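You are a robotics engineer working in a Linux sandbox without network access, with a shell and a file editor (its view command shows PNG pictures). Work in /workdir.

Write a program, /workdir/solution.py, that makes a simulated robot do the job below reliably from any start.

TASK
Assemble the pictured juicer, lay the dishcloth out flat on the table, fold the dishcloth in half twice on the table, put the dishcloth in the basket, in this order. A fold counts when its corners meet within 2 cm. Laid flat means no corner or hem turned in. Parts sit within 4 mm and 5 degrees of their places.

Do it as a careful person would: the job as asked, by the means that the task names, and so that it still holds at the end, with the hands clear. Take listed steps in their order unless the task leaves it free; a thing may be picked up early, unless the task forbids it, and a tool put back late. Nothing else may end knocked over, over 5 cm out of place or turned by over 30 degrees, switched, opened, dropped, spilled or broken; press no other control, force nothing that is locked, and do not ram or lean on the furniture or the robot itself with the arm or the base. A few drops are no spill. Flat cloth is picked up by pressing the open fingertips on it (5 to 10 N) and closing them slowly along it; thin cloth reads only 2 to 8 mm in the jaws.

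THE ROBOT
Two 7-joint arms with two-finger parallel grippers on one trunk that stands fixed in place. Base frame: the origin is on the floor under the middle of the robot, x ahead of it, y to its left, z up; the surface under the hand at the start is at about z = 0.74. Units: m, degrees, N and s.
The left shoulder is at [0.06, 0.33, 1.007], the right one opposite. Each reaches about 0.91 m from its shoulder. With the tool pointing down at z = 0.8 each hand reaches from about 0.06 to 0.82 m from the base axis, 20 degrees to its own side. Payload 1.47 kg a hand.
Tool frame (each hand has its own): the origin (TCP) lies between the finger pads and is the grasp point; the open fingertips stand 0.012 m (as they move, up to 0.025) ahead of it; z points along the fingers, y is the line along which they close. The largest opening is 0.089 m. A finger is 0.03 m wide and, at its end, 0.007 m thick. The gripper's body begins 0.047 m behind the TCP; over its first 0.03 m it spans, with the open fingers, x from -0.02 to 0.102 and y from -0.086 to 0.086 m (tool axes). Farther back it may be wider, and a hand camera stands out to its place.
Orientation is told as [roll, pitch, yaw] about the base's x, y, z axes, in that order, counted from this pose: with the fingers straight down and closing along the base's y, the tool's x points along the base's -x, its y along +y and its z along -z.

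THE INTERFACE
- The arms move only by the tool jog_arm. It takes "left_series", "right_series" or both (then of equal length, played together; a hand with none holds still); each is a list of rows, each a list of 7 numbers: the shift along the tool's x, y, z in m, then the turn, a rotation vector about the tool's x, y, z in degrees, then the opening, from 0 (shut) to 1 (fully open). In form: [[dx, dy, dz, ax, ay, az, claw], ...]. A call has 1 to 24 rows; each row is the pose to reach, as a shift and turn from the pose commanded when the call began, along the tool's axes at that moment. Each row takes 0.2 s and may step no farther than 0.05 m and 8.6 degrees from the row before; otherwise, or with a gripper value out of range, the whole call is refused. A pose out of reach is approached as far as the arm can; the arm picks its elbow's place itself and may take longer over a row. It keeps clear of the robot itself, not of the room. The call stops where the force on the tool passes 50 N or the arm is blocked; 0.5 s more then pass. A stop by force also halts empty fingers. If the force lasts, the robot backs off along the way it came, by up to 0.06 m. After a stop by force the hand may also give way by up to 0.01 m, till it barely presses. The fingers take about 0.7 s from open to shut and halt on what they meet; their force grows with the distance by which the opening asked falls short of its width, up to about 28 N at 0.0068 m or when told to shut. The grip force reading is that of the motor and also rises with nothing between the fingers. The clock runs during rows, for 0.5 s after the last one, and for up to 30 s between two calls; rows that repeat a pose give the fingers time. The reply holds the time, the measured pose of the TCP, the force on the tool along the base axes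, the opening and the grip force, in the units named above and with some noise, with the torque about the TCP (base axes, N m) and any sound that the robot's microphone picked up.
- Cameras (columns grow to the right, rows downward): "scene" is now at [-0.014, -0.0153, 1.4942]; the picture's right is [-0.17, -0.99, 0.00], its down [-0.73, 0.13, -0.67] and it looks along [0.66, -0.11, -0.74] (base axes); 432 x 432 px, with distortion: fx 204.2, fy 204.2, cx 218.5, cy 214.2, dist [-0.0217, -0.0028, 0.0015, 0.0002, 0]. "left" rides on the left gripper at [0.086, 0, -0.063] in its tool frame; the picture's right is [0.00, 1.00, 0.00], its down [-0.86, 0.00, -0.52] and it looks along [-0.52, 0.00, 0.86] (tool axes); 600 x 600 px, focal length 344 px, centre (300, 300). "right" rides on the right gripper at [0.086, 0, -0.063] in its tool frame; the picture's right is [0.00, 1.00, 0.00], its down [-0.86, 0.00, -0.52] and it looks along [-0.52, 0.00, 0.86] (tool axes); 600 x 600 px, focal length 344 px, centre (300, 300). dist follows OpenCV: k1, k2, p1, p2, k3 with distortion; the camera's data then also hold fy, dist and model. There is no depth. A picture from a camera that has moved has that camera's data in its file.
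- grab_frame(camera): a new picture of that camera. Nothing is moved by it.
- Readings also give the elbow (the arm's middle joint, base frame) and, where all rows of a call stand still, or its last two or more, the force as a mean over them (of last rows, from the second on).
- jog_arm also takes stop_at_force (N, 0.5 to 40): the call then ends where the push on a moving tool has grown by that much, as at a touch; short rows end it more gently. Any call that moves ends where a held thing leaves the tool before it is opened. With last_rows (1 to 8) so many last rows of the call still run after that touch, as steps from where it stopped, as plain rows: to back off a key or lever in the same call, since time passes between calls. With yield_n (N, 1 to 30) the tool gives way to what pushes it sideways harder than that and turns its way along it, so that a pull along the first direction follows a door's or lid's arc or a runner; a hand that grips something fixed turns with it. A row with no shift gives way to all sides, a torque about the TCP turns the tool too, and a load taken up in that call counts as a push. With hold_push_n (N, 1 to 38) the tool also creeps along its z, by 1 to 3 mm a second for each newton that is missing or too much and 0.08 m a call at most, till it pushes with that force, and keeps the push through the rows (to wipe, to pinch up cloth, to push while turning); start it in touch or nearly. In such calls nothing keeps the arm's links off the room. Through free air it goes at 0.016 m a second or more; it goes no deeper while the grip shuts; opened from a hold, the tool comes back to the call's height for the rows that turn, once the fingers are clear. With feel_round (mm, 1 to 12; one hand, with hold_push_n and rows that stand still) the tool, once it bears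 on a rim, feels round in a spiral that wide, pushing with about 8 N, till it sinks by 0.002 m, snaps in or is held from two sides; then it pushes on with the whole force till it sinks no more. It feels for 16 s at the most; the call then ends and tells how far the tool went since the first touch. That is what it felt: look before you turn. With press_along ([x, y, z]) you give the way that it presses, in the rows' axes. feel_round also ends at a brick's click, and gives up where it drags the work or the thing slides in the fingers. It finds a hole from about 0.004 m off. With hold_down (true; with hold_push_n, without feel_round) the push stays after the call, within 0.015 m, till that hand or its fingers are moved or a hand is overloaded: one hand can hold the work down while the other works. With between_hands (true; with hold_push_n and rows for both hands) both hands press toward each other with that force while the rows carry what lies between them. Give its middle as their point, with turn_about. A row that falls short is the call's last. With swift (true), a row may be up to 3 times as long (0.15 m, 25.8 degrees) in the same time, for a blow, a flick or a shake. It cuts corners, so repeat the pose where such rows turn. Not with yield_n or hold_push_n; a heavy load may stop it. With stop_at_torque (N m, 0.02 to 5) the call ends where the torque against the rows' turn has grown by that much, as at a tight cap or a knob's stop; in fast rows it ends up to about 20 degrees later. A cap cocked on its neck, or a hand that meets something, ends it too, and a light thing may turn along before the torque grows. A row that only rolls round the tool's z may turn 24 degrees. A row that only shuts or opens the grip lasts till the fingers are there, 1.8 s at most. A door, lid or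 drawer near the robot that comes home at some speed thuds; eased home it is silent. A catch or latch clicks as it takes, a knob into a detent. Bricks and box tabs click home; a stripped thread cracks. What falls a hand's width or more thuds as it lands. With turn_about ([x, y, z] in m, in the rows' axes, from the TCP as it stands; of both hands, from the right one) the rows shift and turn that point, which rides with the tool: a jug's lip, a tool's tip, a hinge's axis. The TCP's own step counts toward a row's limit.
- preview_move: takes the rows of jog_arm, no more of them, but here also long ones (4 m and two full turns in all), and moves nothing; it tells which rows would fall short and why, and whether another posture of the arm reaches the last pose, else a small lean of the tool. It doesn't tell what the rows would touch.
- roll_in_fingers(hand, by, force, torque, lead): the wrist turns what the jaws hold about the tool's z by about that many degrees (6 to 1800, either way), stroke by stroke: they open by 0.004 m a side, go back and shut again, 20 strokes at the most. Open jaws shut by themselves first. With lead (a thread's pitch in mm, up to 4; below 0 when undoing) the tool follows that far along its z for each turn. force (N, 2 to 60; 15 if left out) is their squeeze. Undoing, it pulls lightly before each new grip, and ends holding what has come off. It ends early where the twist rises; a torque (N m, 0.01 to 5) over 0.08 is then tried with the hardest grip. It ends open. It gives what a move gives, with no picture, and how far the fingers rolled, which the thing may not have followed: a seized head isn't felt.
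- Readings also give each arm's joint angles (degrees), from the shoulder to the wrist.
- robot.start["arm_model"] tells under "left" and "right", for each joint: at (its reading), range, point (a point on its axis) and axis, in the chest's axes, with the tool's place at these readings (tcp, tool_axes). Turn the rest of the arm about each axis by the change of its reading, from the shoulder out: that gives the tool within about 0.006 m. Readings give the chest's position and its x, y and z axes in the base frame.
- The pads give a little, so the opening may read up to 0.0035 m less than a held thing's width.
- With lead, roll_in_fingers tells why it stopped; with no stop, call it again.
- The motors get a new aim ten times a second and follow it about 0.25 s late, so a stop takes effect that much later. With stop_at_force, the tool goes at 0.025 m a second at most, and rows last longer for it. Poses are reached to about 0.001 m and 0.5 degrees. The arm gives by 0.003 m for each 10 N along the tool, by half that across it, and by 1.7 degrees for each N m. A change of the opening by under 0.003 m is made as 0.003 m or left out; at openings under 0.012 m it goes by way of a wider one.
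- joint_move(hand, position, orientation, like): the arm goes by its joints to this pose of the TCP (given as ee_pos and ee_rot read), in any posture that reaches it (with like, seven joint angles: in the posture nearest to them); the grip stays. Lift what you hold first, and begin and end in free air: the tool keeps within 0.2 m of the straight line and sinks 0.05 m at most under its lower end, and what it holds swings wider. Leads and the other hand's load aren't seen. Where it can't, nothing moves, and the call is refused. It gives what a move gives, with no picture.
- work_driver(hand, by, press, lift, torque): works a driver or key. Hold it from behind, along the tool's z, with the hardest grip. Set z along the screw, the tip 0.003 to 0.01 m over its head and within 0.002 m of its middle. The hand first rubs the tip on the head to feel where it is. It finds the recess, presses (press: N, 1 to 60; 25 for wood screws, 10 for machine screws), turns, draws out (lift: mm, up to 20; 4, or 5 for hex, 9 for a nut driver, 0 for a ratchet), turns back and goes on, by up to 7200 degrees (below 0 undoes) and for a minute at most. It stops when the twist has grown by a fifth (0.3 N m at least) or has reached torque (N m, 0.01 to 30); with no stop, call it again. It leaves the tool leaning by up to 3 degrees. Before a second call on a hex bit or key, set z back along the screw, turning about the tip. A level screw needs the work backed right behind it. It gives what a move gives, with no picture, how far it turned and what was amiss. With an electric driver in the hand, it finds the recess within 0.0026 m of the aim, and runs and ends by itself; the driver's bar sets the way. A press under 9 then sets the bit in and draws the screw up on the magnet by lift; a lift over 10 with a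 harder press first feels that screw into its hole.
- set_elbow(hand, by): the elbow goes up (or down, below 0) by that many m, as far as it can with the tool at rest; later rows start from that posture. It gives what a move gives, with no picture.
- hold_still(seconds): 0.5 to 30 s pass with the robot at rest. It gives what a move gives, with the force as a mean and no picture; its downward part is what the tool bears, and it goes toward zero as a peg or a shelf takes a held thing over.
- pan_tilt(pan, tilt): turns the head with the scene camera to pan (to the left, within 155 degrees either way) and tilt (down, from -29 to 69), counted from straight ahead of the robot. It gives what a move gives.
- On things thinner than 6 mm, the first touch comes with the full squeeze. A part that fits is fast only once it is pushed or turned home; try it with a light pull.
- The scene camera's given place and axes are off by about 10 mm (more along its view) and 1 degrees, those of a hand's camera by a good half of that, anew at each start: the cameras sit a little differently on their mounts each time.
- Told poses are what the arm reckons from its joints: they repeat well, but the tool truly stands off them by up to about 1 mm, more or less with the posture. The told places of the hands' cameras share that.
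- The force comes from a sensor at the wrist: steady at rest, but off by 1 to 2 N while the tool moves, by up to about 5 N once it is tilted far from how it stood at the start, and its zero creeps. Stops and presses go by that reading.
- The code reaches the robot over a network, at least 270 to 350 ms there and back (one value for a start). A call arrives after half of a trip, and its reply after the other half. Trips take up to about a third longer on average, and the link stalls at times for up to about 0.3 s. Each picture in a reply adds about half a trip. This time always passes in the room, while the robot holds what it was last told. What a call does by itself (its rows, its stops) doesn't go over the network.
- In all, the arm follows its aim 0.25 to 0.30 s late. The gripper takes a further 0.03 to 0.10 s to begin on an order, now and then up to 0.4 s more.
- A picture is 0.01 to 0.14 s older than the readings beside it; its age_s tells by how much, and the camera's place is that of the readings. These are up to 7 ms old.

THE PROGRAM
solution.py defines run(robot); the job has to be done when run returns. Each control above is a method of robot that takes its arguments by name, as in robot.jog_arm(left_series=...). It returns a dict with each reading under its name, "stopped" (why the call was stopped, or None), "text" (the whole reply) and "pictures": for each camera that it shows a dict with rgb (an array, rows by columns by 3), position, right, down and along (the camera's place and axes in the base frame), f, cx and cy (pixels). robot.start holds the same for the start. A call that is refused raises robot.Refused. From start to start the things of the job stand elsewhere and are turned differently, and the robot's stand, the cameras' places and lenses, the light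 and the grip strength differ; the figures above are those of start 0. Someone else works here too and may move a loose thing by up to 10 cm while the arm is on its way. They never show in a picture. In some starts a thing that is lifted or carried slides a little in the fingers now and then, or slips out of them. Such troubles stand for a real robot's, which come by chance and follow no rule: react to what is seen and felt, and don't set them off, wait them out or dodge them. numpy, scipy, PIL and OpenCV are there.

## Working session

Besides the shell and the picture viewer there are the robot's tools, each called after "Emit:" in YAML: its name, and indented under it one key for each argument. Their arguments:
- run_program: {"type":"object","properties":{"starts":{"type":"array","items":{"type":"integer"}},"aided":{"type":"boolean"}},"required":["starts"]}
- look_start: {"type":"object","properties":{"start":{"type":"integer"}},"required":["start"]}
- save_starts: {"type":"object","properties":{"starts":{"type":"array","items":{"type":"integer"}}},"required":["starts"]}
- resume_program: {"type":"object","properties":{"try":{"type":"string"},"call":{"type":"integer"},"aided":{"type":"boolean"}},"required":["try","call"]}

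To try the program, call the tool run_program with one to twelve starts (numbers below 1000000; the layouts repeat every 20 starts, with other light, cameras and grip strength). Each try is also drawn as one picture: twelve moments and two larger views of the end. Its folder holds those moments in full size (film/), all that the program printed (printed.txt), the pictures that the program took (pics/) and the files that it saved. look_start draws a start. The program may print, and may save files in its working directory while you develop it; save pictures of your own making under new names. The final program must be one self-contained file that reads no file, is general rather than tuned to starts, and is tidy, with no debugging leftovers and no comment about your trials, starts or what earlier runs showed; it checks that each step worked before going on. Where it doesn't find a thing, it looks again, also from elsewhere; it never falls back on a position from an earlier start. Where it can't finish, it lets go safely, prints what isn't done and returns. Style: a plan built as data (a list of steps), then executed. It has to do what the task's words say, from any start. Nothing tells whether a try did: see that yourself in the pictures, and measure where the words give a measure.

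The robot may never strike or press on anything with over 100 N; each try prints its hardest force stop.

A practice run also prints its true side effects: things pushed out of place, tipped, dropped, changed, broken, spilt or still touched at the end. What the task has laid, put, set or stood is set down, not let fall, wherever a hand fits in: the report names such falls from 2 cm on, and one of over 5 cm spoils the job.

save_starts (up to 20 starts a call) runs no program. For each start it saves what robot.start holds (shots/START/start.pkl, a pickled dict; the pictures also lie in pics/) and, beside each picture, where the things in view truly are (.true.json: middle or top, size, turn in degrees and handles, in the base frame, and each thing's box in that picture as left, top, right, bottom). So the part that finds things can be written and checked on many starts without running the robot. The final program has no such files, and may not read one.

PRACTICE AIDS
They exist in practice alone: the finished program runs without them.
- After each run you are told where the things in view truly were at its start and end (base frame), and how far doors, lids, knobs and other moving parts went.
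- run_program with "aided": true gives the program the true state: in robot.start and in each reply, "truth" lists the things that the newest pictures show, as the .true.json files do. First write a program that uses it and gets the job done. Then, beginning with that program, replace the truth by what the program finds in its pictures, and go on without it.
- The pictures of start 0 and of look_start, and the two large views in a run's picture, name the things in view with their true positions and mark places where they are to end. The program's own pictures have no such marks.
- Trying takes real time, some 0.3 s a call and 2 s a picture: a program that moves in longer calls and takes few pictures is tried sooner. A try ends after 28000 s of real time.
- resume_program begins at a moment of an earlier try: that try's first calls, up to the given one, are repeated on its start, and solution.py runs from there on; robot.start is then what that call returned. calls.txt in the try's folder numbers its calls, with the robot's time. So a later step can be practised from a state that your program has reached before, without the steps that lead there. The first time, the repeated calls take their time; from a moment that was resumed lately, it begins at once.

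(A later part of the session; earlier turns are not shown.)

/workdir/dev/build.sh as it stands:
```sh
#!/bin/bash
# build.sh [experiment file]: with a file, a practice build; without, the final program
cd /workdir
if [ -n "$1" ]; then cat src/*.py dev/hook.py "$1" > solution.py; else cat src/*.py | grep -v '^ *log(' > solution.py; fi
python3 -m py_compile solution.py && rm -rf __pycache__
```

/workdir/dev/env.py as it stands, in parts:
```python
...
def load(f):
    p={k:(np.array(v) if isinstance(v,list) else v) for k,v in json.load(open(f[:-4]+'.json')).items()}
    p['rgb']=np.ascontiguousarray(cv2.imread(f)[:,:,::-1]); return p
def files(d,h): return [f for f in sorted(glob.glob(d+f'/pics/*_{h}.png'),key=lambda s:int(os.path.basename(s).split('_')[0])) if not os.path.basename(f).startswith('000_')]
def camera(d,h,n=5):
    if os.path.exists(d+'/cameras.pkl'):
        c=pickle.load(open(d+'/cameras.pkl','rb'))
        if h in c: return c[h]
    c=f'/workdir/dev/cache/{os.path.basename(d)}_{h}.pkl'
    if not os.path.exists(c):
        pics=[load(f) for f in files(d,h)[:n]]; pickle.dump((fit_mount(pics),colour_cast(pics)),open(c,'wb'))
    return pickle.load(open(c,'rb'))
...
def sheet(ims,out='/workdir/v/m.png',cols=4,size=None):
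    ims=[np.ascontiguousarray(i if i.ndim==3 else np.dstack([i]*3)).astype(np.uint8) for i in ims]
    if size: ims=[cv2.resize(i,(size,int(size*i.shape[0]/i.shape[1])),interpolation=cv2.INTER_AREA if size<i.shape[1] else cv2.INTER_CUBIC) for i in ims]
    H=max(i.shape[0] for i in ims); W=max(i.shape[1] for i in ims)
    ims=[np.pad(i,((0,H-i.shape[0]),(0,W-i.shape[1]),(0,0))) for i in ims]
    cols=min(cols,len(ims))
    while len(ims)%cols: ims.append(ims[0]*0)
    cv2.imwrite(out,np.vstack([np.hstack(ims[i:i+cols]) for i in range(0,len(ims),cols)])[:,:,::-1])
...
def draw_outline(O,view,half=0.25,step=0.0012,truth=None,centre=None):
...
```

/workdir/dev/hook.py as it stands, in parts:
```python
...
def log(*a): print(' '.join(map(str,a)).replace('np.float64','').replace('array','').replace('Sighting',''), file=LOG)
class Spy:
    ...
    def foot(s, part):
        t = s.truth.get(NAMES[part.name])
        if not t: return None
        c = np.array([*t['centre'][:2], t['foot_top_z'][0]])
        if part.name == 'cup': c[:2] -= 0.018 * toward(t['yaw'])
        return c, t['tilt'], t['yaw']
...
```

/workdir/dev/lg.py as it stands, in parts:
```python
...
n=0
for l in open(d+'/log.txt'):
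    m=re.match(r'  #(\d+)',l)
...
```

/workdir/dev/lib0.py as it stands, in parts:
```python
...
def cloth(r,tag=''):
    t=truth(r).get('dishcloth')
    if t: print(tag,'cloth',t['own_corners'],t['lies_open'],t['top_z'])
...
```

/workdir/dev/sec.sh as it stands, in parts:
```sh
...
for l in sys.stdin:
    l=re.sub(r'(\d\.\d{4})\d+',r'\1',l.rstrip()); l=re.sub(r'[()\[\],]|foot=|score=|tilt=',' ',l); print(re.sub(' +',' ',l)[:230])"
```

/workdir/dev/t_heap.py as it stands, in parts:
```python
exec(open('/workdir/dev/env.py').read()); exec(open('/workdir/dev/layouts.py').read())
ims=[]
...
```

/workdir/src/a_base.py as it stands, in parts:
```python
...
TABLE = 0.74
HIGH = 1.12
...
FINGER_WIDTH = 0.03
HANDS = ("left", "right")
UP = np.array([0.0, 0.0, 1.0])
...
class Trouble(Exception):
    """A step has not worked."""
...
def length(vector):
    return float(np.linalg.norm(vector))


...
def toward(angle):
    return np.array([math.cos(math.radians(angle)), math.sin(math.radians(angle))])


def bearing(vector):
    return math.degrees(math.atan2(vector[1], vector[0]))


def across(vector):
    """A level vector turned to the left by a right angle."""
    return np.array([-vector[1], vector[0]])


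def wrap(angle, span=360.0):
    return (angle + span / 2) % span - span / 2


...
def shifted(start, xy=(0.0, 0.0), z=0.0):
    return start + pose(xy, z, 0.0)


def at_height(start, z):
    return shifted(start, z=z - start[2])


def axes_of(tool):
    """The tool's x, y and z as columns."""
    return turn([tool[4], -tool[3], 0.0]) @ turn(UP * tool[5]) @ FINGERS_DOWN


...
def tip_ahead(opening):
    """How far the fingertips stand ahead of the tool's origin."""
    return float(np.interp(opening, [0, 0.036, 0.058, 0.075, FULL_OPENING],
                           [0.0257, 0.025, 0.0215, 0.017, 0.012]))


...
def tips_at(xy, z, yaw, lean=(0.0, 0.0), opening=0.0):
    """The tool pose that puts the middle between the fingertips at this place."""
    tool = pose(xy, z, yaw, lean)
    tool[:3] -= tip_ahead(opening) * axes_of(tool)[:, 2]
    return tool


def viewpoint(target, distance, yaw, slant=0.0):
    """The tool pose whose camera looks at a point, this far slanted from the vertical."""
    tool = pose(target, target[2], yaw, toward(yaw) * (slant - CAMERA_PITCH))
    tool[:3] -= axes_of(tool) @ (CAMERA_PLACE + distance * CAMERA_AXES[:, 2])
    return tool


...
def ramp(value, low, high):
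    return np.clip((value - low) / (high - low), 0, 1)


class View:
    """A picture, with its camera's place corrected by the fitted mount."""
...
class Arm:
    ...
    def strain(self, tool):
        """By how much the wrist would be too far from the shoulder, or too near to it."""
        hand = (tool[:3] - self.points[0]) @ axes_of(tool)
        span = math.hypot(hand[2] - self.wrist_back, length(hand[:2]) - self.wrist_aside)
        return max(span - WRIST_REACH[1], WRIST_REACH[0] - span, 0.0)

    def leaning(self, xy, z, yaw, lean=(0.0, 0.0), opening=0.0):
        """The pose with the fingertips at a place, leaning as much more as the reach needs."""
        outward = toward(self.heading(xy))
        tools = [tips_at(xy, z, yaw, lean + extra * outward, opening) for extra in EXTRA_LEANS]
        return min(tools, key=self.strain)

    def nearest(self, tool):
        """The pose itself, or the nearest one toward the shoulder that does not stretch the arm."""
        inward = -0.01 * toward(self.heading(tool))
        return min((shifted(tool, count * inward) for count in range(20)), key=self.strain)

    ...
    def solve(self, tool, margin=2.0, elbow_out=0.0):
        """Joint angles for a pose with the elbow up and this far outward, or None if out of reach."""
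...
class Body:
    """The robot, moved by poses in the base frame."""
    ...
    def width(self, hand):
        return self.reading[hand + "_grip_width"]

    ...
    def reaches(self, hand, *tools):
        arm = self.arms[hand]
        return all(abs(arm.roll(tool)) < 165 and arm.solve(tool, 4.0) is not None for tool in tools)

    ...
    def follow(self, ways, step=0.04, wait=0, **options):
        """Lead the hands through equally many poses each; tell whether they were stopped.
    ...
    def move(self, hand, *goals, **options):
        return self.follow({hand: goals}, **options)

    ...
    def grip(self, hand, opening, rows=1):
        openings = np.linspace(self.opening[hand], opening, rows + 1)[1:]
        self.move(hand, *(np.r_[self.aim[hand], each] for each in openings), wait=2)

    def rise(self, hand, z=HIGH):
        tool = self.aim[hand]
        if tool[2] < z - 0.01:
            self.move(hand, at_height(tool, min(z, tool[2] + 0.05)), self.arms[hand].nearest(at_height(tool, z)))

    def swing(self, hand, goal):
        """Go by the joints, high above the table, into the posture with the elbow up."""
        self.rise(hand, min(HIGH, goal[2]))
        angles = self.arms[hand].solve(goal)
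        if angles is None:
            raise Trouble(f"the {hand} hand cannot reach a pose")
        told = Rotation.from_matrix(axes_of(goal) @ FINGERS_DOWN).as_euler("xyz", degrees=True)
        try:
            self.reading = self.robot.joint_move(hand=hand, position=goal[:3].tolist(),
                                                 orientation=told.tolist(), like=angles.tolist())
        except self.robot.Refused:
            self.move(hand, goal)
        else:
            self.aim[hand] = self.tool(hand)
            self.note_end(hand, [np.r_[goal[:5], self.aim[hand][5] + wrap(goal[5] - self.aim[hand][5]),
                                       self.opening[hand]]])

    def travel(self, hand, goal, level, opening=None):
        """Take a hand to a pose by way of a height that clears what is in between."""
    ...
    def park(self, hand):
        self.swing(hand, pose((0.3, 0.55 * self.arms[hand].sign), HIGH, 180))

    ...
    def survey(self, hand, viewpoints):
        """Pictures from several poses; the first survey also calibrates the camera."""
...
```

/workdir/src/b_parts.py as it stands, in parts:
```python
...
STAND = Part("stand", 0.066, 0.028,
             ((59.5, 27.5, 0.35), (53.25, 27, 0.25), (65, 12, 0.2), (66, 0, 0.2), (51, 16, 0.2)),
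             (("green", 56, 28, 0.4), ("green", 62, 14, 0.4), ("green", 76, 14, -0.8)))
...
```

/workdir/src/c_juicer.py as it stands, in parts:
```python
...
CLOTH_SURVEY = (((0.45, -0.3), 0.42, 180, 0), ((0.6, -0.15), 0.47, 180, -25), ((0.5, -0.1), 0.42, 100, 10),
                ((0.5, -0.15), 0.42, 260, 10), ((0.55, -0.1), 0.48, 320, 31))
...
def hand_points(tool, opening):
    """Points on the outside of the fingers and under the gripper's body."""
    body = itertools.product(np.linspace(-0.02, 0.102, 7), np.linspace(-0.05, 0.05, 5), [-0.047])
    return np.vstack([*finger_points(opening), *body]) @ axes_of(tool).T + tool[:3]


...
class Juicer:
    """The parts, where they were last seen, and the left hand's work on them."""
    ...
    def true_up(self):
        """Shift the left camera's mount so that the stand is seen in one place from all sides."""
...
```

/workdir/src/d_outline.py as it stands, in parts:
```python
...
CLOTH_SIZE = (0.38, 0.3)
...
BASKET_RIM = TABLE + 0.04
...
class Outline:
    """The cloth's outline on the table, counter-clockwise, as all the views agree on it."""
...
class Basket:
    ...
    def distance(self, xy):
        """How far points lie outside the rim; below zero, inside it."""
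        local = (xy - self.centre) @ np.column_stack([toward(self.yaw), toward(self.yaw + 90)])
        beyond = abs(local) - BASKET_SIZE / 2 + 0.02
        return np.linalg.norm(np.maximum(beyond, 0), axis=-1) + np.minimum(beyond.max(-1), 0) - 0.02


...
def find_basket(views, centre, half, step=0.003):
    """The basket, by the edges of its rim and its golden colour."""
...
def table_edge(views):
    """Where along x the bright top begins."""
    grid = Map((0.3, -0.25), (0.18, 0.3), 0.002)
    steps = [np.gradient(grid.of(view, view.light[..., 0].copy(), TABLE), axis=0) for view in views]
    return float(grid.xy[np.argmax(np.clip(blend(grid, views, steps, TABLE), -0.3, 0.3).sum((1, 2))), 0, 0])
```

```bash
cd /workdir && python3 - <<'E'
p='/workdir/src/a_base.py'; s=open(p).read()
s=s.replace('''    def swing(self, hand, goal):
        """Go by the joints, high above the table, into the posture with the elbow up."""
        self.rise(hand, min(HIGH, goal[2]))
        angles = self.arms[hand].solve(goal)
''','''    def swing(self, hand, goal, elbow_out=0.0):
        """Go by the joints, high above the table, into the posture with the elbow up."""
        self.rise(hand, min(HIGH, goal[2]))
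        angles = self.arms[hand].solve(goal, elbow_out=elbow_out)
''')
open(p,'w').write(s)
E
cat > src/e_cloth.py <<'E'


# ---------------------------------------------------------------- handling the cloth

PINCH_OPENING = 0.045
PINCH_FORCE = 7
PINCH_PITCHES = (0, 6, -6, 12, -12, 18, -18)
PINCH_INSETS = (0.016, 0.028, 0.04, 0.055)
FLAP = 0.042
JUICER_SHAPE = ((0.095, TABLE + 0.11), (0.068, TABLE + 0.15), (0.03, TABLE + 0.18))
HANG_HEIGHT = TABLE + 0.39


class Slip(Trouble):
    """The cloth has left a hand."""


@dataclass(frozen=True)
class Pinch:
    """A spot on a hem and the way from there into the cloth."""
    place: np.ndarray
    inward: np.ndarray


class Cloth:
    """The dishcloth, its basket, and both hands' work on them."""

    def __init__(self, body, juicer):
        self.body, self.juicer = body, juicer
        self.outline = self.basket = self.edge = None

    # Looking

    def search(self):
        """Find the cloth, the basket and the table's edge from high above."""
        self.body.park("left")
        views = survey(self.body, "right", CLOTH_SURVEY)
        self.basket = find_basket(views, (0.75, -0.3), (0.22, 0.25))
        self.edge = table_edge(views)
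        self.outline = Outline(views, (0.45, -0.3), step=0.002)

    def look(self):
        """Measure the cloth's outline from two sides, with the left hand out of the way."""
        body = self.body
        if body.aim["left"][1] < 0.3:
            body.park("left")
        for _ in range(3):
            stations = [viewpoint(np.r_[self.outline.centre + (-0.1, aside), TABLE], 0.46, 180, slant)
                        for aside, slant in ((-0.08, 15), (0.08, 31))]
            self.outline = Outline(body.survey("right", map(body.arms["right"].nearest, stations)),
                                   self.outline.centre)
            log("look", SPY.outline(self.outline))
            if self.outline.whole:
                return self.outline
        raise Trouble("the dishcloth is not to be seen as a whole")

    def corner_below(self, hand, corner):
        """A corner as the hovering hand sees it, or None if it is no longer about there."""
        try:
            near = Outline([self.body.look(hand)], corner.place, half=0.1).corners
        except Trouble:
            return None
        seen = min(near, key=lambda each: length(each.place - corner.place))
        log("below", hand, corner.place, seen.place, round(seen.quality, 2), SPY.cloth())
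        if length(seen.place - corner.place) > 0.04 or seen.onward @ corner.onward < 0.7:
            return None
        return seen

    # Pinching

    def clearance(self, tool, opening):
        """The hand's distance from the juicer and the basket."""
        points = hand_points(tool, opening)
        radial = np.linalg.norm(points[:, :2] - self.juicer.seen[STAND].foot[:2], axis=1)
        gaps = [np.maximum(radial - radius, points[:, 2] - top) for radius, top in JUICER_SHAPE]
        gaps.append(np.maximum(self.basket.distance(points[:, :2]), points[:, 2] - BASKET_RIM - 0.005))
        return float(np.min(gaps))

    def pinch_pose(self, hand, pinches, yaw, depth=0.003):
        """The pose for the first pinch that the hand has room and reach for, or None.

        The outer finger stands `depth` inside the hem, and the yaw is near the given one.
        """
        arm = self.body.arms[hand]
        for pinch, pitch in itertools.product(pinches, PINCH_PITCHES):
            closing = yaw + wrap(bearing(across(pinch.inward)) - yaw, 180)
            tool = tips_at(pinch.place + (depth + PINCH_OPENING / 2) * pinch.inward,
                           TABLE + FINGER_WIDTH / 2 * abs(toward(pitch)[1]), closing, pitch * toward(closing),
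                           PINCH_OPENING)
            if (self.clearance(tool, PINCH_OPENING) > 0.005 and not arm.strain(tool)
                    and not arm.strain(shifted(tool, z=0.08)) and self.body.reaches(hand, tool)):
                return tool
        return None

    def corner_pose(self, hand, corner, yaw, depth=0.003):
        """The pose for pinching the side of a corner that runs most nearly along the yaw."""
        hem, side = sorted((corner.onward, corner.backward), key=lambda way: -abs(way @ toward(yaw)))
        inward = across(hem) * np.sign(across(hem) @ side)
        return self.pinch_pose(hand, [Pinch(corner.place + inset * hem, inward) for inset in PINCH_INSETS],
                               yaw, depth)

    def hover(self, hand, tool, elbow_out=0.0):
        body, level = self.body, self.juicer.level()
        if elbow_out:
            body.swing(hand, body.arms[hand].nearest(at_height(tool, level + 0.05)), elbow_out)
        body.travel(hand, shifted(tool, z=0.08), level, PINCH_OPENING)

    def pinch(self, hand, tool):
        """Press the open fingertips on the cloth and close them; tell whether they hold it."""
        body = self.body
        body.move(hand, shifted(tool, z=0.04), shifted(tool, z=0.012), step=0.02)
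        down = body.aim[hand]
        openings = [PINCH_OPENING] * 7 + list(np.linspace(PINCH_OPENING, 0, 12))
        body.move(hand, *(np.r_[down, each] for each in openings), wait=2, hold_push_n=PINCH_FORCE,
                  press_along=(-UP @ axes_of(down)).tolist())
        for _ in range(2):
            if not body.move(hand, np.r_[shifted(tool, z=0.015), 0], wait=1):
                break
        log("pinched", hand, body.width(hand), SPY.cloth())
        if not self.holds(hand):
            body.grip(hand, PINCH_OPENING)
            body.move(hand, shifted(tool, z=0.08))
        return self.holds(hand)

    def holds(self, hand):
        return self.body.opening[hand] == 0 and 0.0007 < self.body.width(hand) < 0.02

    def take_corner(self, hand, corner, yaw, elbow_out=0.0):
        """Look at a corner from close by and pinch it; tell whether the hand holds it."""
        self.hover(hand, self.corner_pose(hand, corner, yaw), elbow_out)
        for depth in (0.003, 0.009, 0.0):
            corner = self.corner_below(hand, corner)
            tool = corner and self.corner_pose(hand, corner, yaw, depth)
            if tool is None:
                return False
            if self.pinch(hand, tool):
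                return True
        return False

    # Carrying

    def tips(self, hand):
        """The place of the shut fingertips and the hand's yaw."""
        tool = self.body.aim[hand]
        return np.r_[tool[:3] + tip_ahead(0.0) * axes_of(tool)[:, 2], tool[5]]

    def holding_pose(self, hand, spot):
        """The pose for fingertips at (x, y, z, yaw); one behind the other, the hands lean apart."""
        apart = ramp(spot[3], 90, 160) * ramp(spot[2], TABLE + 0.06, TABLE + 0.28)
        lean = (0, -60 * ramp(-spot[1], 0.02, 0.35)) if hand == "left" else (15, 22)
        return self.body.arms[hand].leaning(spot[:2], *spot[2:], apart * np.array(lean))

    def carry(self, ways, **options):
        """Lead the fingertips that hold the cloth through places (x, y, z, yaw)."""
        self.body.follow({hand: [self.holding_pose(hand, spot) for spot in way] for hand, way in ways.items()},
                         **options)
        if not all(map(self.holds, ways)) or "left the tool" in str(self.body.reading["stopped"]):
            raise Slip("the dishcloth has slipped from a hand")

    def carry_hem(self, span, way, **options):
        """Lead the middle of the hem that both hands hold through places (x, y, z, yaw)."""
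        self.carry({hand: [np.r_[spot[:2] + offset * toward(spot[3]), spot[2:]] for spot in way]
                    for hand, offset in zip(HANDS, (span / 2, -span / 2))}, **options)

    def release(self, hands, opening=0.03):
        """Open the fingers a little and draw them up from the cloth."""
        body = self.body
        body.follow({hand: [np.r_[body.aim[hand], opening]] for hand in hands}, wait=2)
        log("opened", SPY.cloth())
        body.follow({hand: [shifted(body.aim[hand], z=0.06)] for hand in hands}, step=0.015)
        log("released", SPY.cloth())

    # Spreading

    def place(self):
        """The near left corner of the place where the cloth is to lie."""
        return np.array([self.edge + 0.022, min(self.juicer.seen[STAND].foot[1] - 0.12, -0.1)])

    def best_side(self):
        """The two corners that most surely share a hem, by hand, and the hands' yaw for it."""
        corners = self.outline.corners

        def merit(pair):
            apart = length(pair[0].place - pair[1].place)
            return pair[0].quality * pair[1].quality * ramp(apart, 0.13, 0.2) * ramp(apart, 0.43, 0.39)
        left, right = sorted(max(zip(corners, corners[1:] + corners[:1]), key=merit),
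                             key=lambda corner: corner.place @ toward(-45))
        return {"left": left, "right": right}, bearing(right.place - left.place) + 180

    def hang(self):
        """Lift the cloth by both hands and draw its hem taut; tell how far apart they are."""
        left, right = self.tips("left"), self.tips("right")
        yaw = np.clip(bearing(right - left) + 180, 90, 160)
        span, middle = min(length((right - left)[:2]), 0.3), np.r_[self.place() + (0.17, -0.12), HANG_HEIGHT, yaw]
        self.carry_hem(span, [np.r_[(left + right)[:2] / 2, TABLE + 0.1, bearing(right - left) + 180], middle],
                       step=0.03, wait=3)
        log("hung", SPY.cloth())
        self.carry_hem(0.42, [middle], stop_at_force=3, step=0.01)
        span = length(self.tips("right")[:3] - self.tips("left")[:3]) - 0.006
        log("stretched", span, SPY.cloth())
        return span

    def laying_way(self, end, way, drop, drag, power=1.45):
        """Places from which hanging cloth comes to lie behind hands that move along `way` to `end`."""
        angles = np.linspace(0, math.pi / 2, 15)
        behind = np.r_[drop + drag, (drop + min(drag, 0)) * (1 - np.sin(angles) ** (2 / power))][int(drag <= 0):]
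        height = np.r_[drop, drop * abs(np.cos(angles)) ** (2 / power)][int(drag <= 0):]
        return [end + np.r_[-back * way, up, 0] for back, up in zip(behind, height)]

    def shake_out(self):
        """Take the cloth by the two best corners, let it hang and lay it down again."""
        corners, yaw = self.best_side()
        if not self.take_corner("right", corners["right"], yaw, elbow_out=0.16):
            return
        self.body.move("right", self.body.arms["right"].leaning(self.tips("right")[:2], TABLE + 0.035,
                                                                self.tips("right")[3], np.array([0, 25])))
        if not self.take_corner("left", corners["left"], yaw):
            return self.release(HANDS)
        span, corner = self.hang(), self.place()
        if span < 0.31:
            end = np.r_[corner + (CLOTH_SIZE[1] / 2, -FLAP), TABLE + 0.006, 180]
            ways = (self.laying_way(end, toward(90), CLOTH_SIZE[0] - FLAP, drag)
                    for drag in np.arange(0.1, -0.1, -0.01))
        else:
            end = np.r_[corner + (FLAP, -CLOTH_SIZE[0] / 2), TABLE + 0.006, 90]
            ways = (self.laying_way(end, toward(180), CLOTH_SIZE[1] - FLAP, drag)
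                    for drag in np.arange(0.06, -0.1, -0.01))
        for way in ways:
            first = way[0] + np.r_[span / 2 * toward(end[3]), 0.04, 0]
            if not self.body.arms["left"].strain(self.holding_pose("left", first)):
                break
        self.carry_hem(span, [way[0] + (0, 0, 0.03, 0)], step=0.03, wait=4)
        log("over", way[0], SPY.cloth())
        self.carry_hem(span, way[1:], step=0.045)
        log("laid", SPY.cloth())
        self.release(HANDS)
E
cat >> dev/hook.py <<'E'
def real_juicer(robot, b):
    J = Juicer(b); J.search(); J.true_up(); J.level = lambda: 0.973
    return J
E
cat > dev/x3.py <<'E'
def experiment(robot):
    b = Body(robot); C = Cloth(b, real_juicer(robot, b))
    C.search(); C.look(); C.shake_out(); C.look()
E
dev/build.sh dev/x3.py
cat > dev/cs.py <<'E'
"""cs.py RUN [pattern]: key lines of all starts"""
import sys,re,glob
pat=sys.argv[2] if len(sys.argv)>2 else r'^(pinched|stretched|over|laid|released|below)|OOR|REFUSED|Trouble|Slip|Error|left the tool'
for d in sorted(glob.glob(f'/workdir/runs/{int(sys.argv[1]):03d}_start*')):
    print('==',d.split('start')[1]); n=0
    for l in open(d+'/log.txt'):
        m=re.match(r'  #(\d+)',l)
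        if m: n=m[1]
        if not re.search(pat,l): continue
        l=l.rstrip()
        if m: l=re.sub(r'\[[^\]]*\] F\[[^\]]*\] ','',l)
        if l.startswith(('pinched','below')) and len(sys.argv)<4: l=l.split("('CLOTH")[0]
        l=re.sub(r'(\d\.\d{4})\d+',r'\1',l)
        l=l.replace(', ',' ').replace("'",'').replace('[0.','[.').replace(' 0.',' .').replace('-0.','-.').replace('jog_a','j').replace(' .741]',']').replace('CLOTH ','')
        print('' if m else f'@{n}',re.sub(' +',' ',l)[:230])
E
```

```text
(no output)
```

Emit:
run_program:
  starts: [20,21,22,24,26,28,29,31]
  aided: true

```text
start 20: the program ran to its end; ended at 170 s after 65 calls; force stops 0; side effects: none; picture: runs/017_start20/film.png
truly, at the start (base frame, m): juicer stand middle [0.383, -0.042, 0.754], turned -106.0 degrees; juice cup middle [0.483, 0.335, 0.781], turned 10.0 degrees; pip strainer middle [0.307, 0.33, 0.757], turned -90.0 degrees; pulp sieve middle [0.546, 0.028, 0.753], turned 111.0 degrees; lemon cone middle [0.37, 0.21, 0.771], turned -90.0 degrees; dust dome middle [0.487, 0.19, 0.778], turned -90.0 degrees; lime cone middle [0.31, 0.162, 0.761], turned -90.0 degrees; dome grip middle [0.275, 0.226, 0.755], turned -90.0 degrees; dishcloth middle [0.365, -0.425, 0.756], its own corners [[0.492, -0.39, 0.741], [0.434, -0.548, 0.741], [0.263, -0.408, 0.741], [0.329, -0.265, 0.741]], 42% lying open; table top [0.585, 0.165, 0.74], turned 90.0 degrees; linen tray top [0.771, -0.402, 0.745], turned -116.0 degrees; draining tray middle [0.395, 0.262, 0.746], turned -90.0 degrees; leaflet middle [0.715, 0.02, 0.873], turned -90.0 degrees; basket middle [0.771, -0.402, 0.76], turned -116.0 degrees
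truly, at the end (base frame, m): juicer stand middle [0.383, -0.042, 0.754], turned -106.0 degrees; juice cup middle [0.483, 0.335, 0.781], turned 10.0 degrees; pip strainer middle [0.307, 0.33, 0.757], turned -90.0 degrees; pulp sieve middle [0.546, 0.028, 0.753], turned 111.0 degrees; lemon cone middle [0.37, 0.21, 0.771], turned -90.0 degrees; dust dome middle [0.487, 0.19, 0.778], turned -90.0 degrees; lime cone middle [0.31, 0.162, 0.761], turned -90.0 degrees; dome grip middle [0.275, 0.226, 0.755], turned -90.0 degrees; dishcloth middle [0.355, -0.34, 0.743], its own corners [[0.473, -0.171, 0.741], [0.489, -0.535, 0.744], [0.2, -0.525, 0.742], [0.227, -0.154, 0.741]], 90% lying open; table top [0.585, 0.165, 0.74], turned 90.0 degrees; linen tray top [0.771, -0.402, 0.745], turned -116.0 degrees

start 21: the program ran to its end; ended at 160 s after 65 calls; force stops 0; side effects: none; picture: runs/017_start21/film.png
truly, at the start (base frame, m): juicer stand middle [0.459, 0.149, 0.754], turned 21.0 degrees; juice cup middle [0.63, 0.479, 0.781], turned 11.0 degrees; pip strainer middle [0.454, 0.47, 0.757], turned -89.0 degrees; pulp sieve middle [0.651, 0.135, 0.753], turned 15.0 degrees; lemon cone middle [0.52, 0.352, 0.771], turned -89.0 degrees; dust dome middle [0.638, 0.334, 0.778], turned -89.0 degrees; lime cone middle [0.461, 0.302, 0.761], turned -89.0 degrees; dome grip middle [0.425, 0.365, 0.755], turned -89.0 degrees; dishcloth middle [0.515, -0.263, 0.755], its own corners [[0.676, -0.249, 0.741], [0.618, -0.372, 0.741], [0.367, -0.291, 0.741], [0.464, -0.093, 0.741]], 44% lying open; table top [0.735, 0.315, 0.74], turned 90.0 degrees; linen tray top [0.839, -0.284, 0.745], turned -103.0 degrees; draining tray middle [0.544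, 0.404, 0.746], turned -89.0 degrees
truly, at the end (base frame, m): juicer stand middle [0.459, 0.149, 0.754], turned 21.0 degrees; juice cup middle [0.63, 0.479, 0.781], turned 11.0 degrees; pip strainer middle [0.454, 0.47, 0.757], turned -89.0 degrees; pulp sieve middle [0.651, 0.135, 0.753], turned 15.0 degrees; lemon cone middle [0.52, 0.352, 0.771], turned -89.0 degrees; dust dome middle [0.638, 0.334, 0.778], turned -89.0 degrees; lime cone middle [0.461, 0.302, 0.761], turned -89.0 degrees; dome grip middle [0.425, 0.365, 0.755], turned -89.0 degrees; dishcloth middle [0.496, -0.28, 0.743], its own corners [[0.643, -0.107, 0.741], [0.63, -0.477, 0.742], [0.34, -0.466, 0.743], [0.368, -0.092, 0.741]], 91% lying open; table top [0.735, 0.315, 0.74], turned 90.0 degrees; linen tray top [0.839, -0.284, 0.745], turned -103.0 degrees; basket middle [0.839, -0.284, 0.76], turned -103.0 degrees

start 22: the program ran to its end; ended at 156 s after 65 calls; force stops 0; side effects: none; picture: runs/017_start22/film.png
truly, at the start (base frame, m): juicer stand middle [0.43, 0.047, 0.754], turned -60.0 degrees; juice cup middle [0.573, 0.429, 0.781], turned 12.0 degrees; pip strainer middle [0.397, 0.419, 0.757], turned -88.0 degrees; pulp sieve middle [0.64, 0.087, 0.753], turned 80.0 degrees; lemon cone middle [0.464, 0.301, 0.771], turned -88.0 degrees; dust dome middle [0.581, 0.284, 0.778], turned -88.0 degrees; lime cone middle [0.405, 0.251, 0.761], turned -88.0 degrees; dome grip middle [0.368, 0.314, 0.755], turned -88.0 degrees; dishcloth middle [0.467, -0.27, 0.755], its own corners [[0.623, -0.24, 0.741], [0.557, -0.403, 0.741], [0.338, -0.27, 0.741], [0.417, -0.104, 0.741]], 45% lying open; table top [0.685, 0.265, 0.74], turned 90.0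 degrees; linen tray top [0.742, -0.302, 0.745], turned -81.0 degrees; draining tray middle [0.487, 0.354, 0.746], turned -88.0 degrees; basket middle [0.742, -0.302, 0.76], turned -81.0 degrees
truly, at the end (base frame, m): juicer stand middle [0.43, 0.047, 0.754], turned -60.0 degrees; juice cup middle [0.573, 0.429, 0.781], turned 12.0 degrees; pip strainer middle [0.397, 0.419, 0.757], turned -88.0 degrees; pulp sieve middle [0.64, 0.087, 0.753], turned 80.0 degrees; lemon cone middle [0.464, 0.301, 0.771], turned -88.0 degrees; dust dome middle [0.581, 0.284, 0.778], turned -88.0 degrees; lime cone middle [0.405, 0.251, 0.761], turned -88.0 degrees; dome grip middle [0.368, 0.314, 0.755], turned -88.0 degrees; dishcloth middle [0.458, -0.285, 0.742], its own corners [[0.611, -0.138, 0.741], [0.589, -0.487, 0.742], [0.299, -0.467, 0.749], [0.333, -0.107, 0.741]], 91% lying open; table top [0.685, 0.265, 0.74], turned 90.0 degrees; linen tray top [0.742, -0.302, 0.745], turned -81.0 degrees; basket middle [0.742, -0.302, 0.76], turned -81.0 degrees

start 24: the program ran to its end; ended at 163 s after 64 calls; force stops 0; side effects: none; picture: runs/017_start24/film.png
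truly, at the start (base frame, m): juicer stand middle [0.409, 0.132, 0.754], turned -135.0 degrees; juice cup middle [0.533, 0.485, 0.781], turned 10.0 degrees; pip strainer middle [0.357, 0.48, 0.757], turned -90.0 degrees; pulp sieve middle [0.585, 0.166, 0.753], turned 167.0 degrees; lemon cone middle [0.42, 0.36, 0.771], turned -90.0 degrees; dust dome middle [0.537, 0.34, 0.778], turned -90.0 degrees; lime cone middle [0.36, 0.312, 0.761], turned -90.0 degrees; dome grip middle [0.325, 0.376, 0.755], turned -90.0 degrees; dishcloth middle [0.435, -0.23, 0.756], its own corners [[0.542, -0.156, 0.741], [0.561, -0.325, 0.741], [0.343, -0.262, 0.741], [0.327, -0.099, 0.741]], 42% lying open; table top [0.635, 0.315, 0.74], turned 90.0 degrees; linen tray top [0.765, -0.295, 0.745], turned -77.0 degrees; draining tray middle [0.445, 0.412, 0.746], turned -90.0 degrees; leaflet middle [0.767, 0.165, 0.873], turned -88.0 degrees; basket middle [0.765, -0.295, 0.76], turned -77.0 degrees
truly, at the end (base frame, m): juicer stand middle [0.409, 0.132, 0.754], turned -135.0 degrees; juice cup middle [0.533, 0.485, 0.781], turned 10.0 degrees; pip strainer middle [0.357, 0.48, 0.757], turned -90.0 degrees; pulp sieve middle [0.585, 0.166, 0.753], turned 167.0 degrees; lemon cone middle [0.42, 0.36, 0.771], turned -90.0 degrees; dust dome middle [0.537, 0.34, 0.778], turned -90.0 degrees; lime cone middle [0.36, 0.312, 0.761], turned -90.0 degrees; dome grip middle [0.325, 0.376, 0.755], turned -90.0 degrees; dishcloth middle [0.445, -0.183, 0.75], its own corners [[0.498, -0.14, 0.741], [0.558, -0.258, 0.741], [0.418, -0.323, 0.743], [0.249, -0.113, 0.741]], 52% lying open; table top [0.635, 0.315, 0.74], turned 90.0 degrees; linen tray top [0.765, -0.295, 0.745], turned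 -77.0 degrees; draining tray middle [0.445, 0.412, 0.746], turned -90.0 degrees

start 26: the program ran to its end; ended at 158 s after 65 calls; force stops 0; side effects: none; picture: runs/017_start26/film.png
truly, at the start (base frame, m): juicer stand middle [0.442, -0.045, 0.754], turned -112.0 degrees; juice cup middle [0.583, 0.335, 0.781], turned 10.0 degrees; pip strainer middle [0.407, 0.33, 0.757], turned -90.0 degrees; pulp sieve middle [0.615, -0.029, 0.753], turned -109.0 degrees; lemon cone middle [0.47, 0.21, 0.771], turned -90.0 degrees; dust dome middle [0.587, 0.19, 0.778], turned -90.0 degrees; lime cone middle [0.41, 0.162, 0.761], turned -90.0 degrees; dome grip middle [0.375, 0.226, 0.755], turned -90.0 degrees; dishcloth middle [0.471, -0.455, 0.75], its own corners [[0.592, -0.414, 0.741], [0.554, -0.567, 0.741], [0.348, -0.469, 0.741], [0.396, -0.295, 0.741]], 45% lying open; table top [0.685, 0.165, 0.74], turned 90.0 degrees; linen tray top [0.85, -0.393, 0.745], turned -72.0 degrees; draining tray middle [0.495, 0.262, 0.746], turned -90.0 degrees; leaflet middle [0.809, 0.028, 0.873], turned -86.0 degrees
truly, at the end (base frame, m): juicer stand middle [0.442, -0.045, 0.754], turned -112.0 degrees; juice cup middle [0.583, 0.335, 0.781], turned 10.0 degrees; pip strainer middle [0.407, 0.33, 0.757], turned -90.0 degrees; pulp sieve middle [0.615, -0.029, 0.753], turned -109.0 degrees; lemon cone middle [0.47, 0.21, 0.771], turned -90.0 degrees; dust dome middle [0.587, 0.19, 0.778], turned -90.0 degrees; lime cone middle [0.41, 0.162, 0.761], turned -90.0 degrees; dome grip middle [0.375, 0.226, 0.755], turned -90.0 degrees; dishcloth middle [0.492, -0.264, 0.756], its own corners [[0.587, -0.211, 0.741], [0.573, -0.314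, 0.741], [0.506, -0.4, 0.764], [0.323, -0.192, 0.741]], 32% lying open; table top [0.685, 0.165, 0.74], turned 90.0 degrees; linen tray top [0.85, -0.393, 0.745], turned -72.0 degrees

start 28: the program ran to its end; ended at 157 s after 64 calls; force stops 0; side effects: none; picture: runs/017_start28/film.png
truly, at the start (base frame, m): juicer stand middle [0.386, 0.048, 0.754], turned -89.0 degrees; juice cup middle [0.47, 0.43, 0.781], turned 10.0 degrees; pip strainer middle [0.295, 0.425, 0.757], turned -90.0 degrees; pulp sieve middle [0.53, 0.093, 0.753], turned 83.0 degrees; lemon cone middle [0.357, 0.305, 0.771], turned -90.0 degrees; dust dome middle [0.474, 0.285, 0.778], turned -90.0 degrees; lime cone middle [0.297, 0.257, 0.761], turned -90.0 degrees; dome grip middle [0.262, 0.322, 0.755], turned -90.0 degrees; dishcloth middle [0.362, -0.258, 0.752], its own corners [[0.523, -0.241, 0.741], [0.454, -0.385, 0.741], [0.238, -0.25, 0.741], [0.302, -0.087, 0.741]], 47% lying open; table top [0.585, 0.265, 0.74], turned 90.0 degrees; linen tray top [0.657, -0.336, 0.745], turned -109.0 degrees; draining tray middle [0.382, 0.357, 0.746], turned -90.0 degrees; basket middle [0.657, -0.336, 0.76], turned -109.0 degrees; leaflet middle [0.718, 0.111, 0.873], turned -96.0 degrees
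truly, at the end (base frame, m): juicer stand middle [0.386, 0.048, 0.754], turned -89.0 degrees; juice cup middle [0.47, 0.43, 0.781], turned 10.0 degrees; pip strainer middle [0.295, 0.425, 0.757], turned -90.0 degrees; pulp sieve middle [0.53, 0.093, 0.753], turned 83.0 degrees; lemon cone middle [0.357, 0.305, 0.771], turned -90.0 degrees; dust dome middle [0.474, 0.285, 0.778], turned -90.0 degrees; lime cone middle [0.297, 0.257, 0.761], turned -90.0 degrees; dome grip middle [0.262, 0.322, 0.755], turned -90.0 degrees; dishcloth middle [0.352, -0.28, 0.743], its own corners [[0.496, -0.124, 0.741], [0.49, -0.475, 0.742], [0.2, -0.468, 0.741], [0.218, -0.092, 0.741]], 90% lying open; table top [0.585, 0.265, 0.74], turned 90.0 degrees; linen tray top [0.657, -0.336, 0.745], turned -109.0 degrees; draining tray middle [0.382, 0.357, 0.746], turned -90.0 degrees; basket middle [0.657, -0.336, 0.76], turned -109.0 degrees

start 29: the program ran to its end; ended at 164 s after 64 calls; force stops 0; side effects: none; picture: runs/017_start29/film.png
truly, at the start (base frame, m): juicer stand middle [0.294, 0.15, 0.754], turned 10.0 degrees; juice cup middle [0.473, 0.539, 0.781], turned 5.0 degrees; pip strainer middle [0.297, 0.548, 0.757], turned -95.0 degrees; pulp sieve middle [0.498, 0.203, 0.753], turned -2.0 degrees; lemon cone middle [0.35, 0.424, 0.771], turned -95.0 degrees; dust dome middle [0.465, 0.394, 0.778], turned -95.0 degrees; lime cone middle [0.286, 0.381, 0.761], turned -95.0 degrees; dome grip middle [0.257, 0.448, 0.755], turned -95.0 degrees; dishcloth middle [0.376, -0.181, 0.755], its own corners [[0.505, -0.172, 0.741], [0.451, -0.308, 0.741], [0.265, -0.155, 0.741], [0.333, -0.008, 0.741]], 42% lying open; table top [0.585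, 0.365, 0.74], turned 90.0 degrees; linen tray top [0.695, -0.234, 0.745], turned -62.0 degrees; draining tray middle [0.379, 0.473, 0.746], turned -95.0 degrees; leaflet middle [0.713, 0.235, 0.873], turned -91.0 degrees
truly, at the end (base frame, m): juicer stand middle [0.294, 0.15, 0.754], turned 10.0 degrees; juice cup middle [0.473, 0.539, 0.781], turned 5.0 degrees; pip strainer middle [0.297, 0.548, 0.757], turned -95.0 degrees; pulp sieve middle [0.498, 0.203, 0.753], turned -2.0 degrees; lemon cone middle [0.35, 0.424, 0.771], turned -95.0 degrees; dust dome middle [0.465, 0.394, 0.778], turned -95.0 degrees; lime cone middle [0.286, 0.381, 0.761], turned -95.0 degrees; dishcloth middle [0.363, -0.272, 0.743], its own corners [[0.503, -0.107, 0.741], [0.496, -0.463, 0.745], [0.206, -0.453, 0.743], [0.228, -0.111, 0.741]], 85% lying open; table top [0.585, 0.365, 0.74], turned 90.0 degrees; linen tray top [0.695, -0.234, 0.745], turned -62.0 degrees; draining tray middle [0.379, 0.473, 0.746], turned -95.0 degrees; basket middle [0.695, -0.234, 0.76], turned -62.0 degrees

start 31: the program ran to its end; ended at 170 s after 65 calls; force stops 0; side effects: none; picture: runs/017_start31/film.png
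truly, at the start (base frame, m): juicer stand middle [0.308, -0.037, 0.754], turned -59.0 degrees; juice cup middle [0.465, 0.34, 0.781], turned 11.0 degrees; pip strainer middle [0.289, 0.33, 0.757], turned -89.0 degrees; pulp sieve middle [0.478, -0.001, 0.753], turned -6.0 degrees; lemon cone middle [0.355, 0.212, 0.771], turned -89.0 degrees; dust dome middle [0.473, 0.195, 0.778], turned -89.0 degrees; lime cone middle [0.296, 0.162, 0.761], turned -89.0 degrees; dome grip middle [0.26, 0.225, 0.755], turned -89.0 degrees; dishcloth middle [0.39, -0.387, 0.757], its own corners [[0.493, -0.309, 0.741], [0.507, -0.481, 0.741], [0.284, -0.439, 0.742], [0.269, -0.26, 0.741]], 41% lying open; table top [0.585, 0.165, 0.74], turned 90.0 degrees; linen tray top [0.706, -0.408, 0.745], turned -86.0 degrees; draining tray middle [0.379, 0.264, 0.746], turned -89.0 degrees; basket middle [0.706, -0.408, 0.76], turned -86.0 degrees; leaflet middle [0.717, -0.022, 0.873], turned -93.0 degrees
truly, at the end (base frame, m): juicer stand middle [0.308, -0.037, 0.754], turned -59.0 degrees; juice cup middle [0.465, 0.34, 0.781], turned 11.0 degrees; pip strainer middle [0.289, 0.33, 0.757], turned -89.0 degrees; pulp sieve middle [0.478, -0.001, 0.753], turned -6.0 degrees; lemon cone middle [0.355, 0.212, 0.771], turned -89.0 degrees; dust dome middle [0.473, 0.195, 0.778], turned -89.0 degrees; lime cone middle [0.296, 0.162, 0.761], turned -89.0 degrees; dome grip middle [0.26, 0.225, 0.755], turned -89.0 degrees; dishcloth middle [0.357, -0.332, 0.743], its own corners [[0.489, -0.18, 0.741], [0.488, -0.525, 0.742], [0.196, -0.508, 0.747], [0.234, -0.17, 0.741]], 86% lying open; table top [0.585, 0.165, 0.74], turned 90.0 degrees; linen tray top [0.706, -0.408, 0.745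], turned -86.0 degrees; basket middle [0.706, -0.408, 0.76], turned -86.0 degrees
```

```bash
cd /workdir && python3 dev/cs.py 17
```

```text
== 20
@41 below right [ .5067 -.3998] [ .5015 -.398 ] .67 
@44 pinched right .0026 
@48 below left [ .3302 -.2658] [ .3316 -.2664] .79 
@51 pinched left .0023 
@53 stretched .2397 ([[.484 -.344 1.114] [.479 -.359 .78] [.251 -.184 .791] [.27 -.193 1.112]] .06 1.15)
@54 over [ .356 -.56 1.084 180. ] ([[.482 -.546 1.099] [.48 -.539 .767] [.194 -.549 .782] [.217 -.567 1.095]] .1 1.125)
@55 laid ([[.475 -.186] [.489 -.535 .744] [.2 -.525 .742] [.216 -.183]] .87 .77)
@57 released ([[.473 -.171] [.489 -.535 .744] [.2 -.525 .742] [.227 -.154]] .9 .77)
== 21
@41 below right [ .6739 -.2502] [ .6741 -.2495] .82 
@44 pinched right .0029 
@48 below left [ .4644 -.0955] [ .4569 -.0906] .87 
@51 pinched left .0029 
@53 stretched .2616 ([[.651 -.298 1.119] [.621 -.306 .781] [.389 -.138 .785] [.408 -.127 1.111]] .05 1.146)
@54 over [ .506 -.52 1.084 180. ] ([[.651 -.511 1.107] [.623 -.507 .767] [.334 -.522 .78] [.358 -.53 1.096]] .1 1.128)
@55 laid ([[.649 -.129] [.63 -.477 .742] [.34 -.466 .743] [.355 -.122]] .87 .77)
@57 released ([[.643 -.107] [.63 -.477 .742] [.34 -.466 .743] [.368 -.092]] .91 .771)
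== 22
@41 below right [ .6232 -.237 ] [ .6218 -.2372] .49 
@44 pinched right .01 
@48 below left [ .4178 -.1031] [ .4108 -.1032] .91 
@51 pinched left .0032 
@53 stretched .2500 ([[.608 -.303 1.132] [.59 -.304 .777] [.34 -.158 .784] [.363 -.143 1.109]] .08 1.146)
@54 over [ .458 -.54 1.084 180. ] ([[.608 -.545 1.121] [.587 -.532 .762] [.297 -.539 .778] [.321 -.551 1.092]] .08 1.135)
@55 laid ([[.612 -.14 .753] [.589 -.487 .742] [.299 -.467 .749] [.322 -.128]] .89 .768)
@57 released ([[.611 -.138] [.589 -.487 .742] [.299 -.467 .749] [.333 -.107]] .91 .762)
== 24
@40 below right [ .5451 -.1545] [ .5455 -.1539] .56 
@43 pinched right .0025 
@47 below left [ .3258 -.1007] [ .3281 -.1003] .9 
@50 pinched left .0029 
@52 stretched .2956 ([[.487 -.222 .984] [.589 -.289 .945] [.439 -.232 .874] [.272 -.163 1.108]] .17 1.143)
@53 over [ .406 -.56 1.084 180. ] ([[.48 -.548 .957] [.581 -.59 .934] [.416 -.585 .852] [.243 -.572 1.096]] .16 1.125)
@54 laid ([[.493 -.144] [.558 -.259] [.418 -.323 .743] [.244 -.127]] .49 .791)
@56 released ([[.498 -.14] [.558 -.258] [.418 -.323 .743] [.249 -.113]] .52 .783)
== 26
@41 below right [ .6066 -.4219] [ .6047 -.4202] .57 
@44 pinched right .0029 
@48 below left [ .3963 -.2963] [ .3927 -.2958] .89 
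@51 pinched left .0025 
@53 stretched .2304 ([[.585 -.349 1.125] [.588 -.321 .955] [.532 -.309 .842] [.361 -.214 1.126]] .14 1.141)
@54 over [ .456 -.534 1.084 180. ] ([[.58 -.534 1.112] [.587 -.527 .931] [.505 -.538 .821] [.324 -.535 1.107]] .15 1.124)
@55 laid ([[.582 -.207 .744] [.574 -.307] [.513 -.397 .765] [.323 -.2 .747]] .31 .795)
@57 released ([[.587 -.211] [.573 -.314] [.506 -.4 .764] [.323 -.192]] .32 .797)
== 28
@40 below right [ .5203 -.2396] [ .5222 -.2404] .79 
@43 pinched right .0027 
@47 below left [ .3027 -.0879] [ .2997 -.0882] .91 
@50 pinched left .0027 
@52 stretched .2625 ([[.505 -.295 1.12] [.48 -.305 .782] [.24 -.146 .782] [.258 -.132 1.11]] .06 1.146)
@53 over [ .358 -.56 1.084 180. ] ([[.504 -.552 1.107] [.482 -.543 .768] [.193 -.553 .777] [.21 -.569 1.094]] .1 1.129)
@54 laid ([[.5 -.132] [.49 -.475 .742] [.2 -.468] [.209 -.122]] .87 .77)
@56 released ([[.496 -.124] [.49 -.475 .742] [.2 -.468] [.218 -.092]] .9 .772)
== 29
@41 below right [ .5163 -.1681] [ .5082 -.1681] .26 
@44 pinched right .0022 
@47 below left [ .3368 -.009 ] [ .3329 -.0078] .84 
@50 pinched left .0033 
@52 stretched .2533 ([[.502 -.317 1.116] [.47 -.323 .781] [.26 -.133 .784] [.283 -.124 1.111]] .07 1.143)
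@53 over [ .36 -.56 1.084 180. ] ([[.516 -.549 1.109] [.494 -.543 .77] [.206 -.564 .777] [.225 -.569 1.094]] .11 1.129)
@54 laid ([[.513 -.127] [.497 -.463 .745] [.206 -.453 .743] [.224 -.125]] .84 .766)
@56 released ([[.503 -.107] [.496 -.463 .745] [.206 -.453 .743] [.228 -.111]] .85 .768)
== 31
@41 below right [ .5058 -.3079] [ .5012 -.3082] .61 
@44 pinched right .0029 
@48 below left [ .2686 -.2612] [ .2595 -.2608] .93 
@51 pinched left .0023 
@53 stretched .2201 ([[.501 -.316 1.126] [.512 -.326 .781] [.237 -.243 .786] [.268 -.23 1.109]] .08 1.148)
@54 over [ .358 -.554 1.084 180. ] ([[.487 -.552 1.113] [.496 -.58 .77] [.207 -.565 .777] [.239 -.559 1.092]] .1 1.136)
@55 laid ([[.486 -.196] [.489 -.525 .742] [.196 -.508 .746] [.239 -.182]] .82 .765)
@57 released ([[.489 -.18] [.488 -.525 .742] [.196 -.508 .747] [.234 -.17]] .86 .766)
```

```bash
cd /workdir && cat > dev/ends.py <<'E'
"""ends.py RUN [index=-1] [starts..]: top-down crops of a right-camera picture of each start"""
exec(open('/workdir/dev/env.py').read())
run=int(sys.argv[1]); idx=[int(i) for i in sys.argv[2].split(',')] if len(sys.argv)>2 else [-1]; ims=[]
for d in sorted(glob.glob(f'/workdir/runs/{run:03d}_start*')):
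    if len(sys.argv)>3 and d.split('start')[1] not in sys.argv[3:]: continue
    F=files(d,'right'); cam=camera(d,'right')
    for i in idx:
        try: V=[View(load(F[j]),*cam) for j in (i-1,i)]
        except IndexError: continue
        try: O=Outline(V,(0.45,-0.3))
        except Trouble: continue
        half=max(0.15,O.size[0]*0.62); im=draw_outline(O,V[0],half=half,step=half/200)
        cv2.putText(im,'%s %s %.3f %.3fx%.3f'%(d.split('start')[1],os.path.basename(F[i])[:3],O.area,*O.size),(5,16),0,.55,(255,255,255),2); ims.append(im)
sheet(ims,cols=4,size=380)
E
python3 dev/ends.py 17
```

```text
(no output)
```

View /workdir/v/m.png

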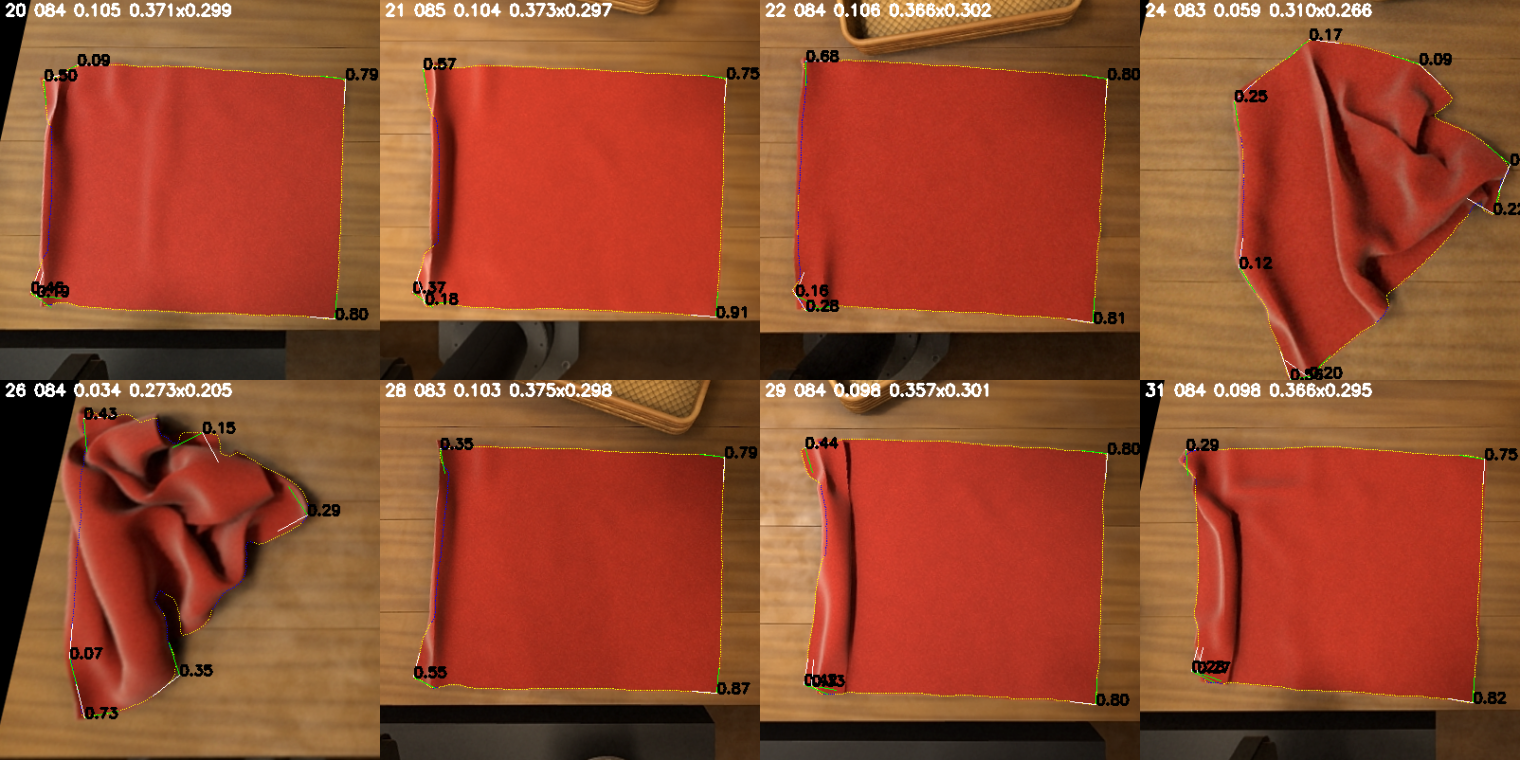

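```bash
cd /workdir && cat > dev/t1.py <<'E'
exec(open('dev/env.py').read())
ims=[]
for s in (24,26):
    d=f'runs/017_start{s}'; F=files(d,'right'); print([os.path.basename(f) for f in F],sorted(os.listdir(d+'/film')))
    ims+=[load(F[6])['rgb'][:400,100:500],load(F[7])['rgb'][100:500,100:500]]
    for f in sorted(glob.glob(d+'/film/*'))[8:10]: ims.append(cv2.imread(f)[:,:,::-1][130:330,200:400])
for s in (21,28,29,31):
    d=f'runs/017_start{s}'; F=files(d,'right'); ims.append(load(F[-2])['rgb'][0:330,60:390])
sheet(ims,cols=4,size=380)
E
python3 dev/t1.py
```

```text
['030_right.png', '032_right.png', '035_right.png', '038_right.png', '041_right.png', '045_right.png', '048_right.png', '052_right.png', '080_right.png', '083_right.png'] ['00_0s.png', '01_13s.png', '02_32s.png', '03_38s.png', '04_53s.png', '05_66s.png', '06_80s.png', '07_99s.png', '08_124s.png', '09_133s.png', '10_152s.png', '11_163s.png']
['031_right.png', '033_right.png', '036_right.png', '039_right.png', '042_right.png', '046_right.png', '049_right.png', '053_right.png', '082_right.png', '084_right.png'] ['00_0s.png', '01_14s.png', '02_35s.png', '03_42s.png', '04_56s.png', '05_69s.png', '06_83s.png', '07_99s.png', '08_119s.png', '09_126s.png', '10_144s.png', '11_158s.png']
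```

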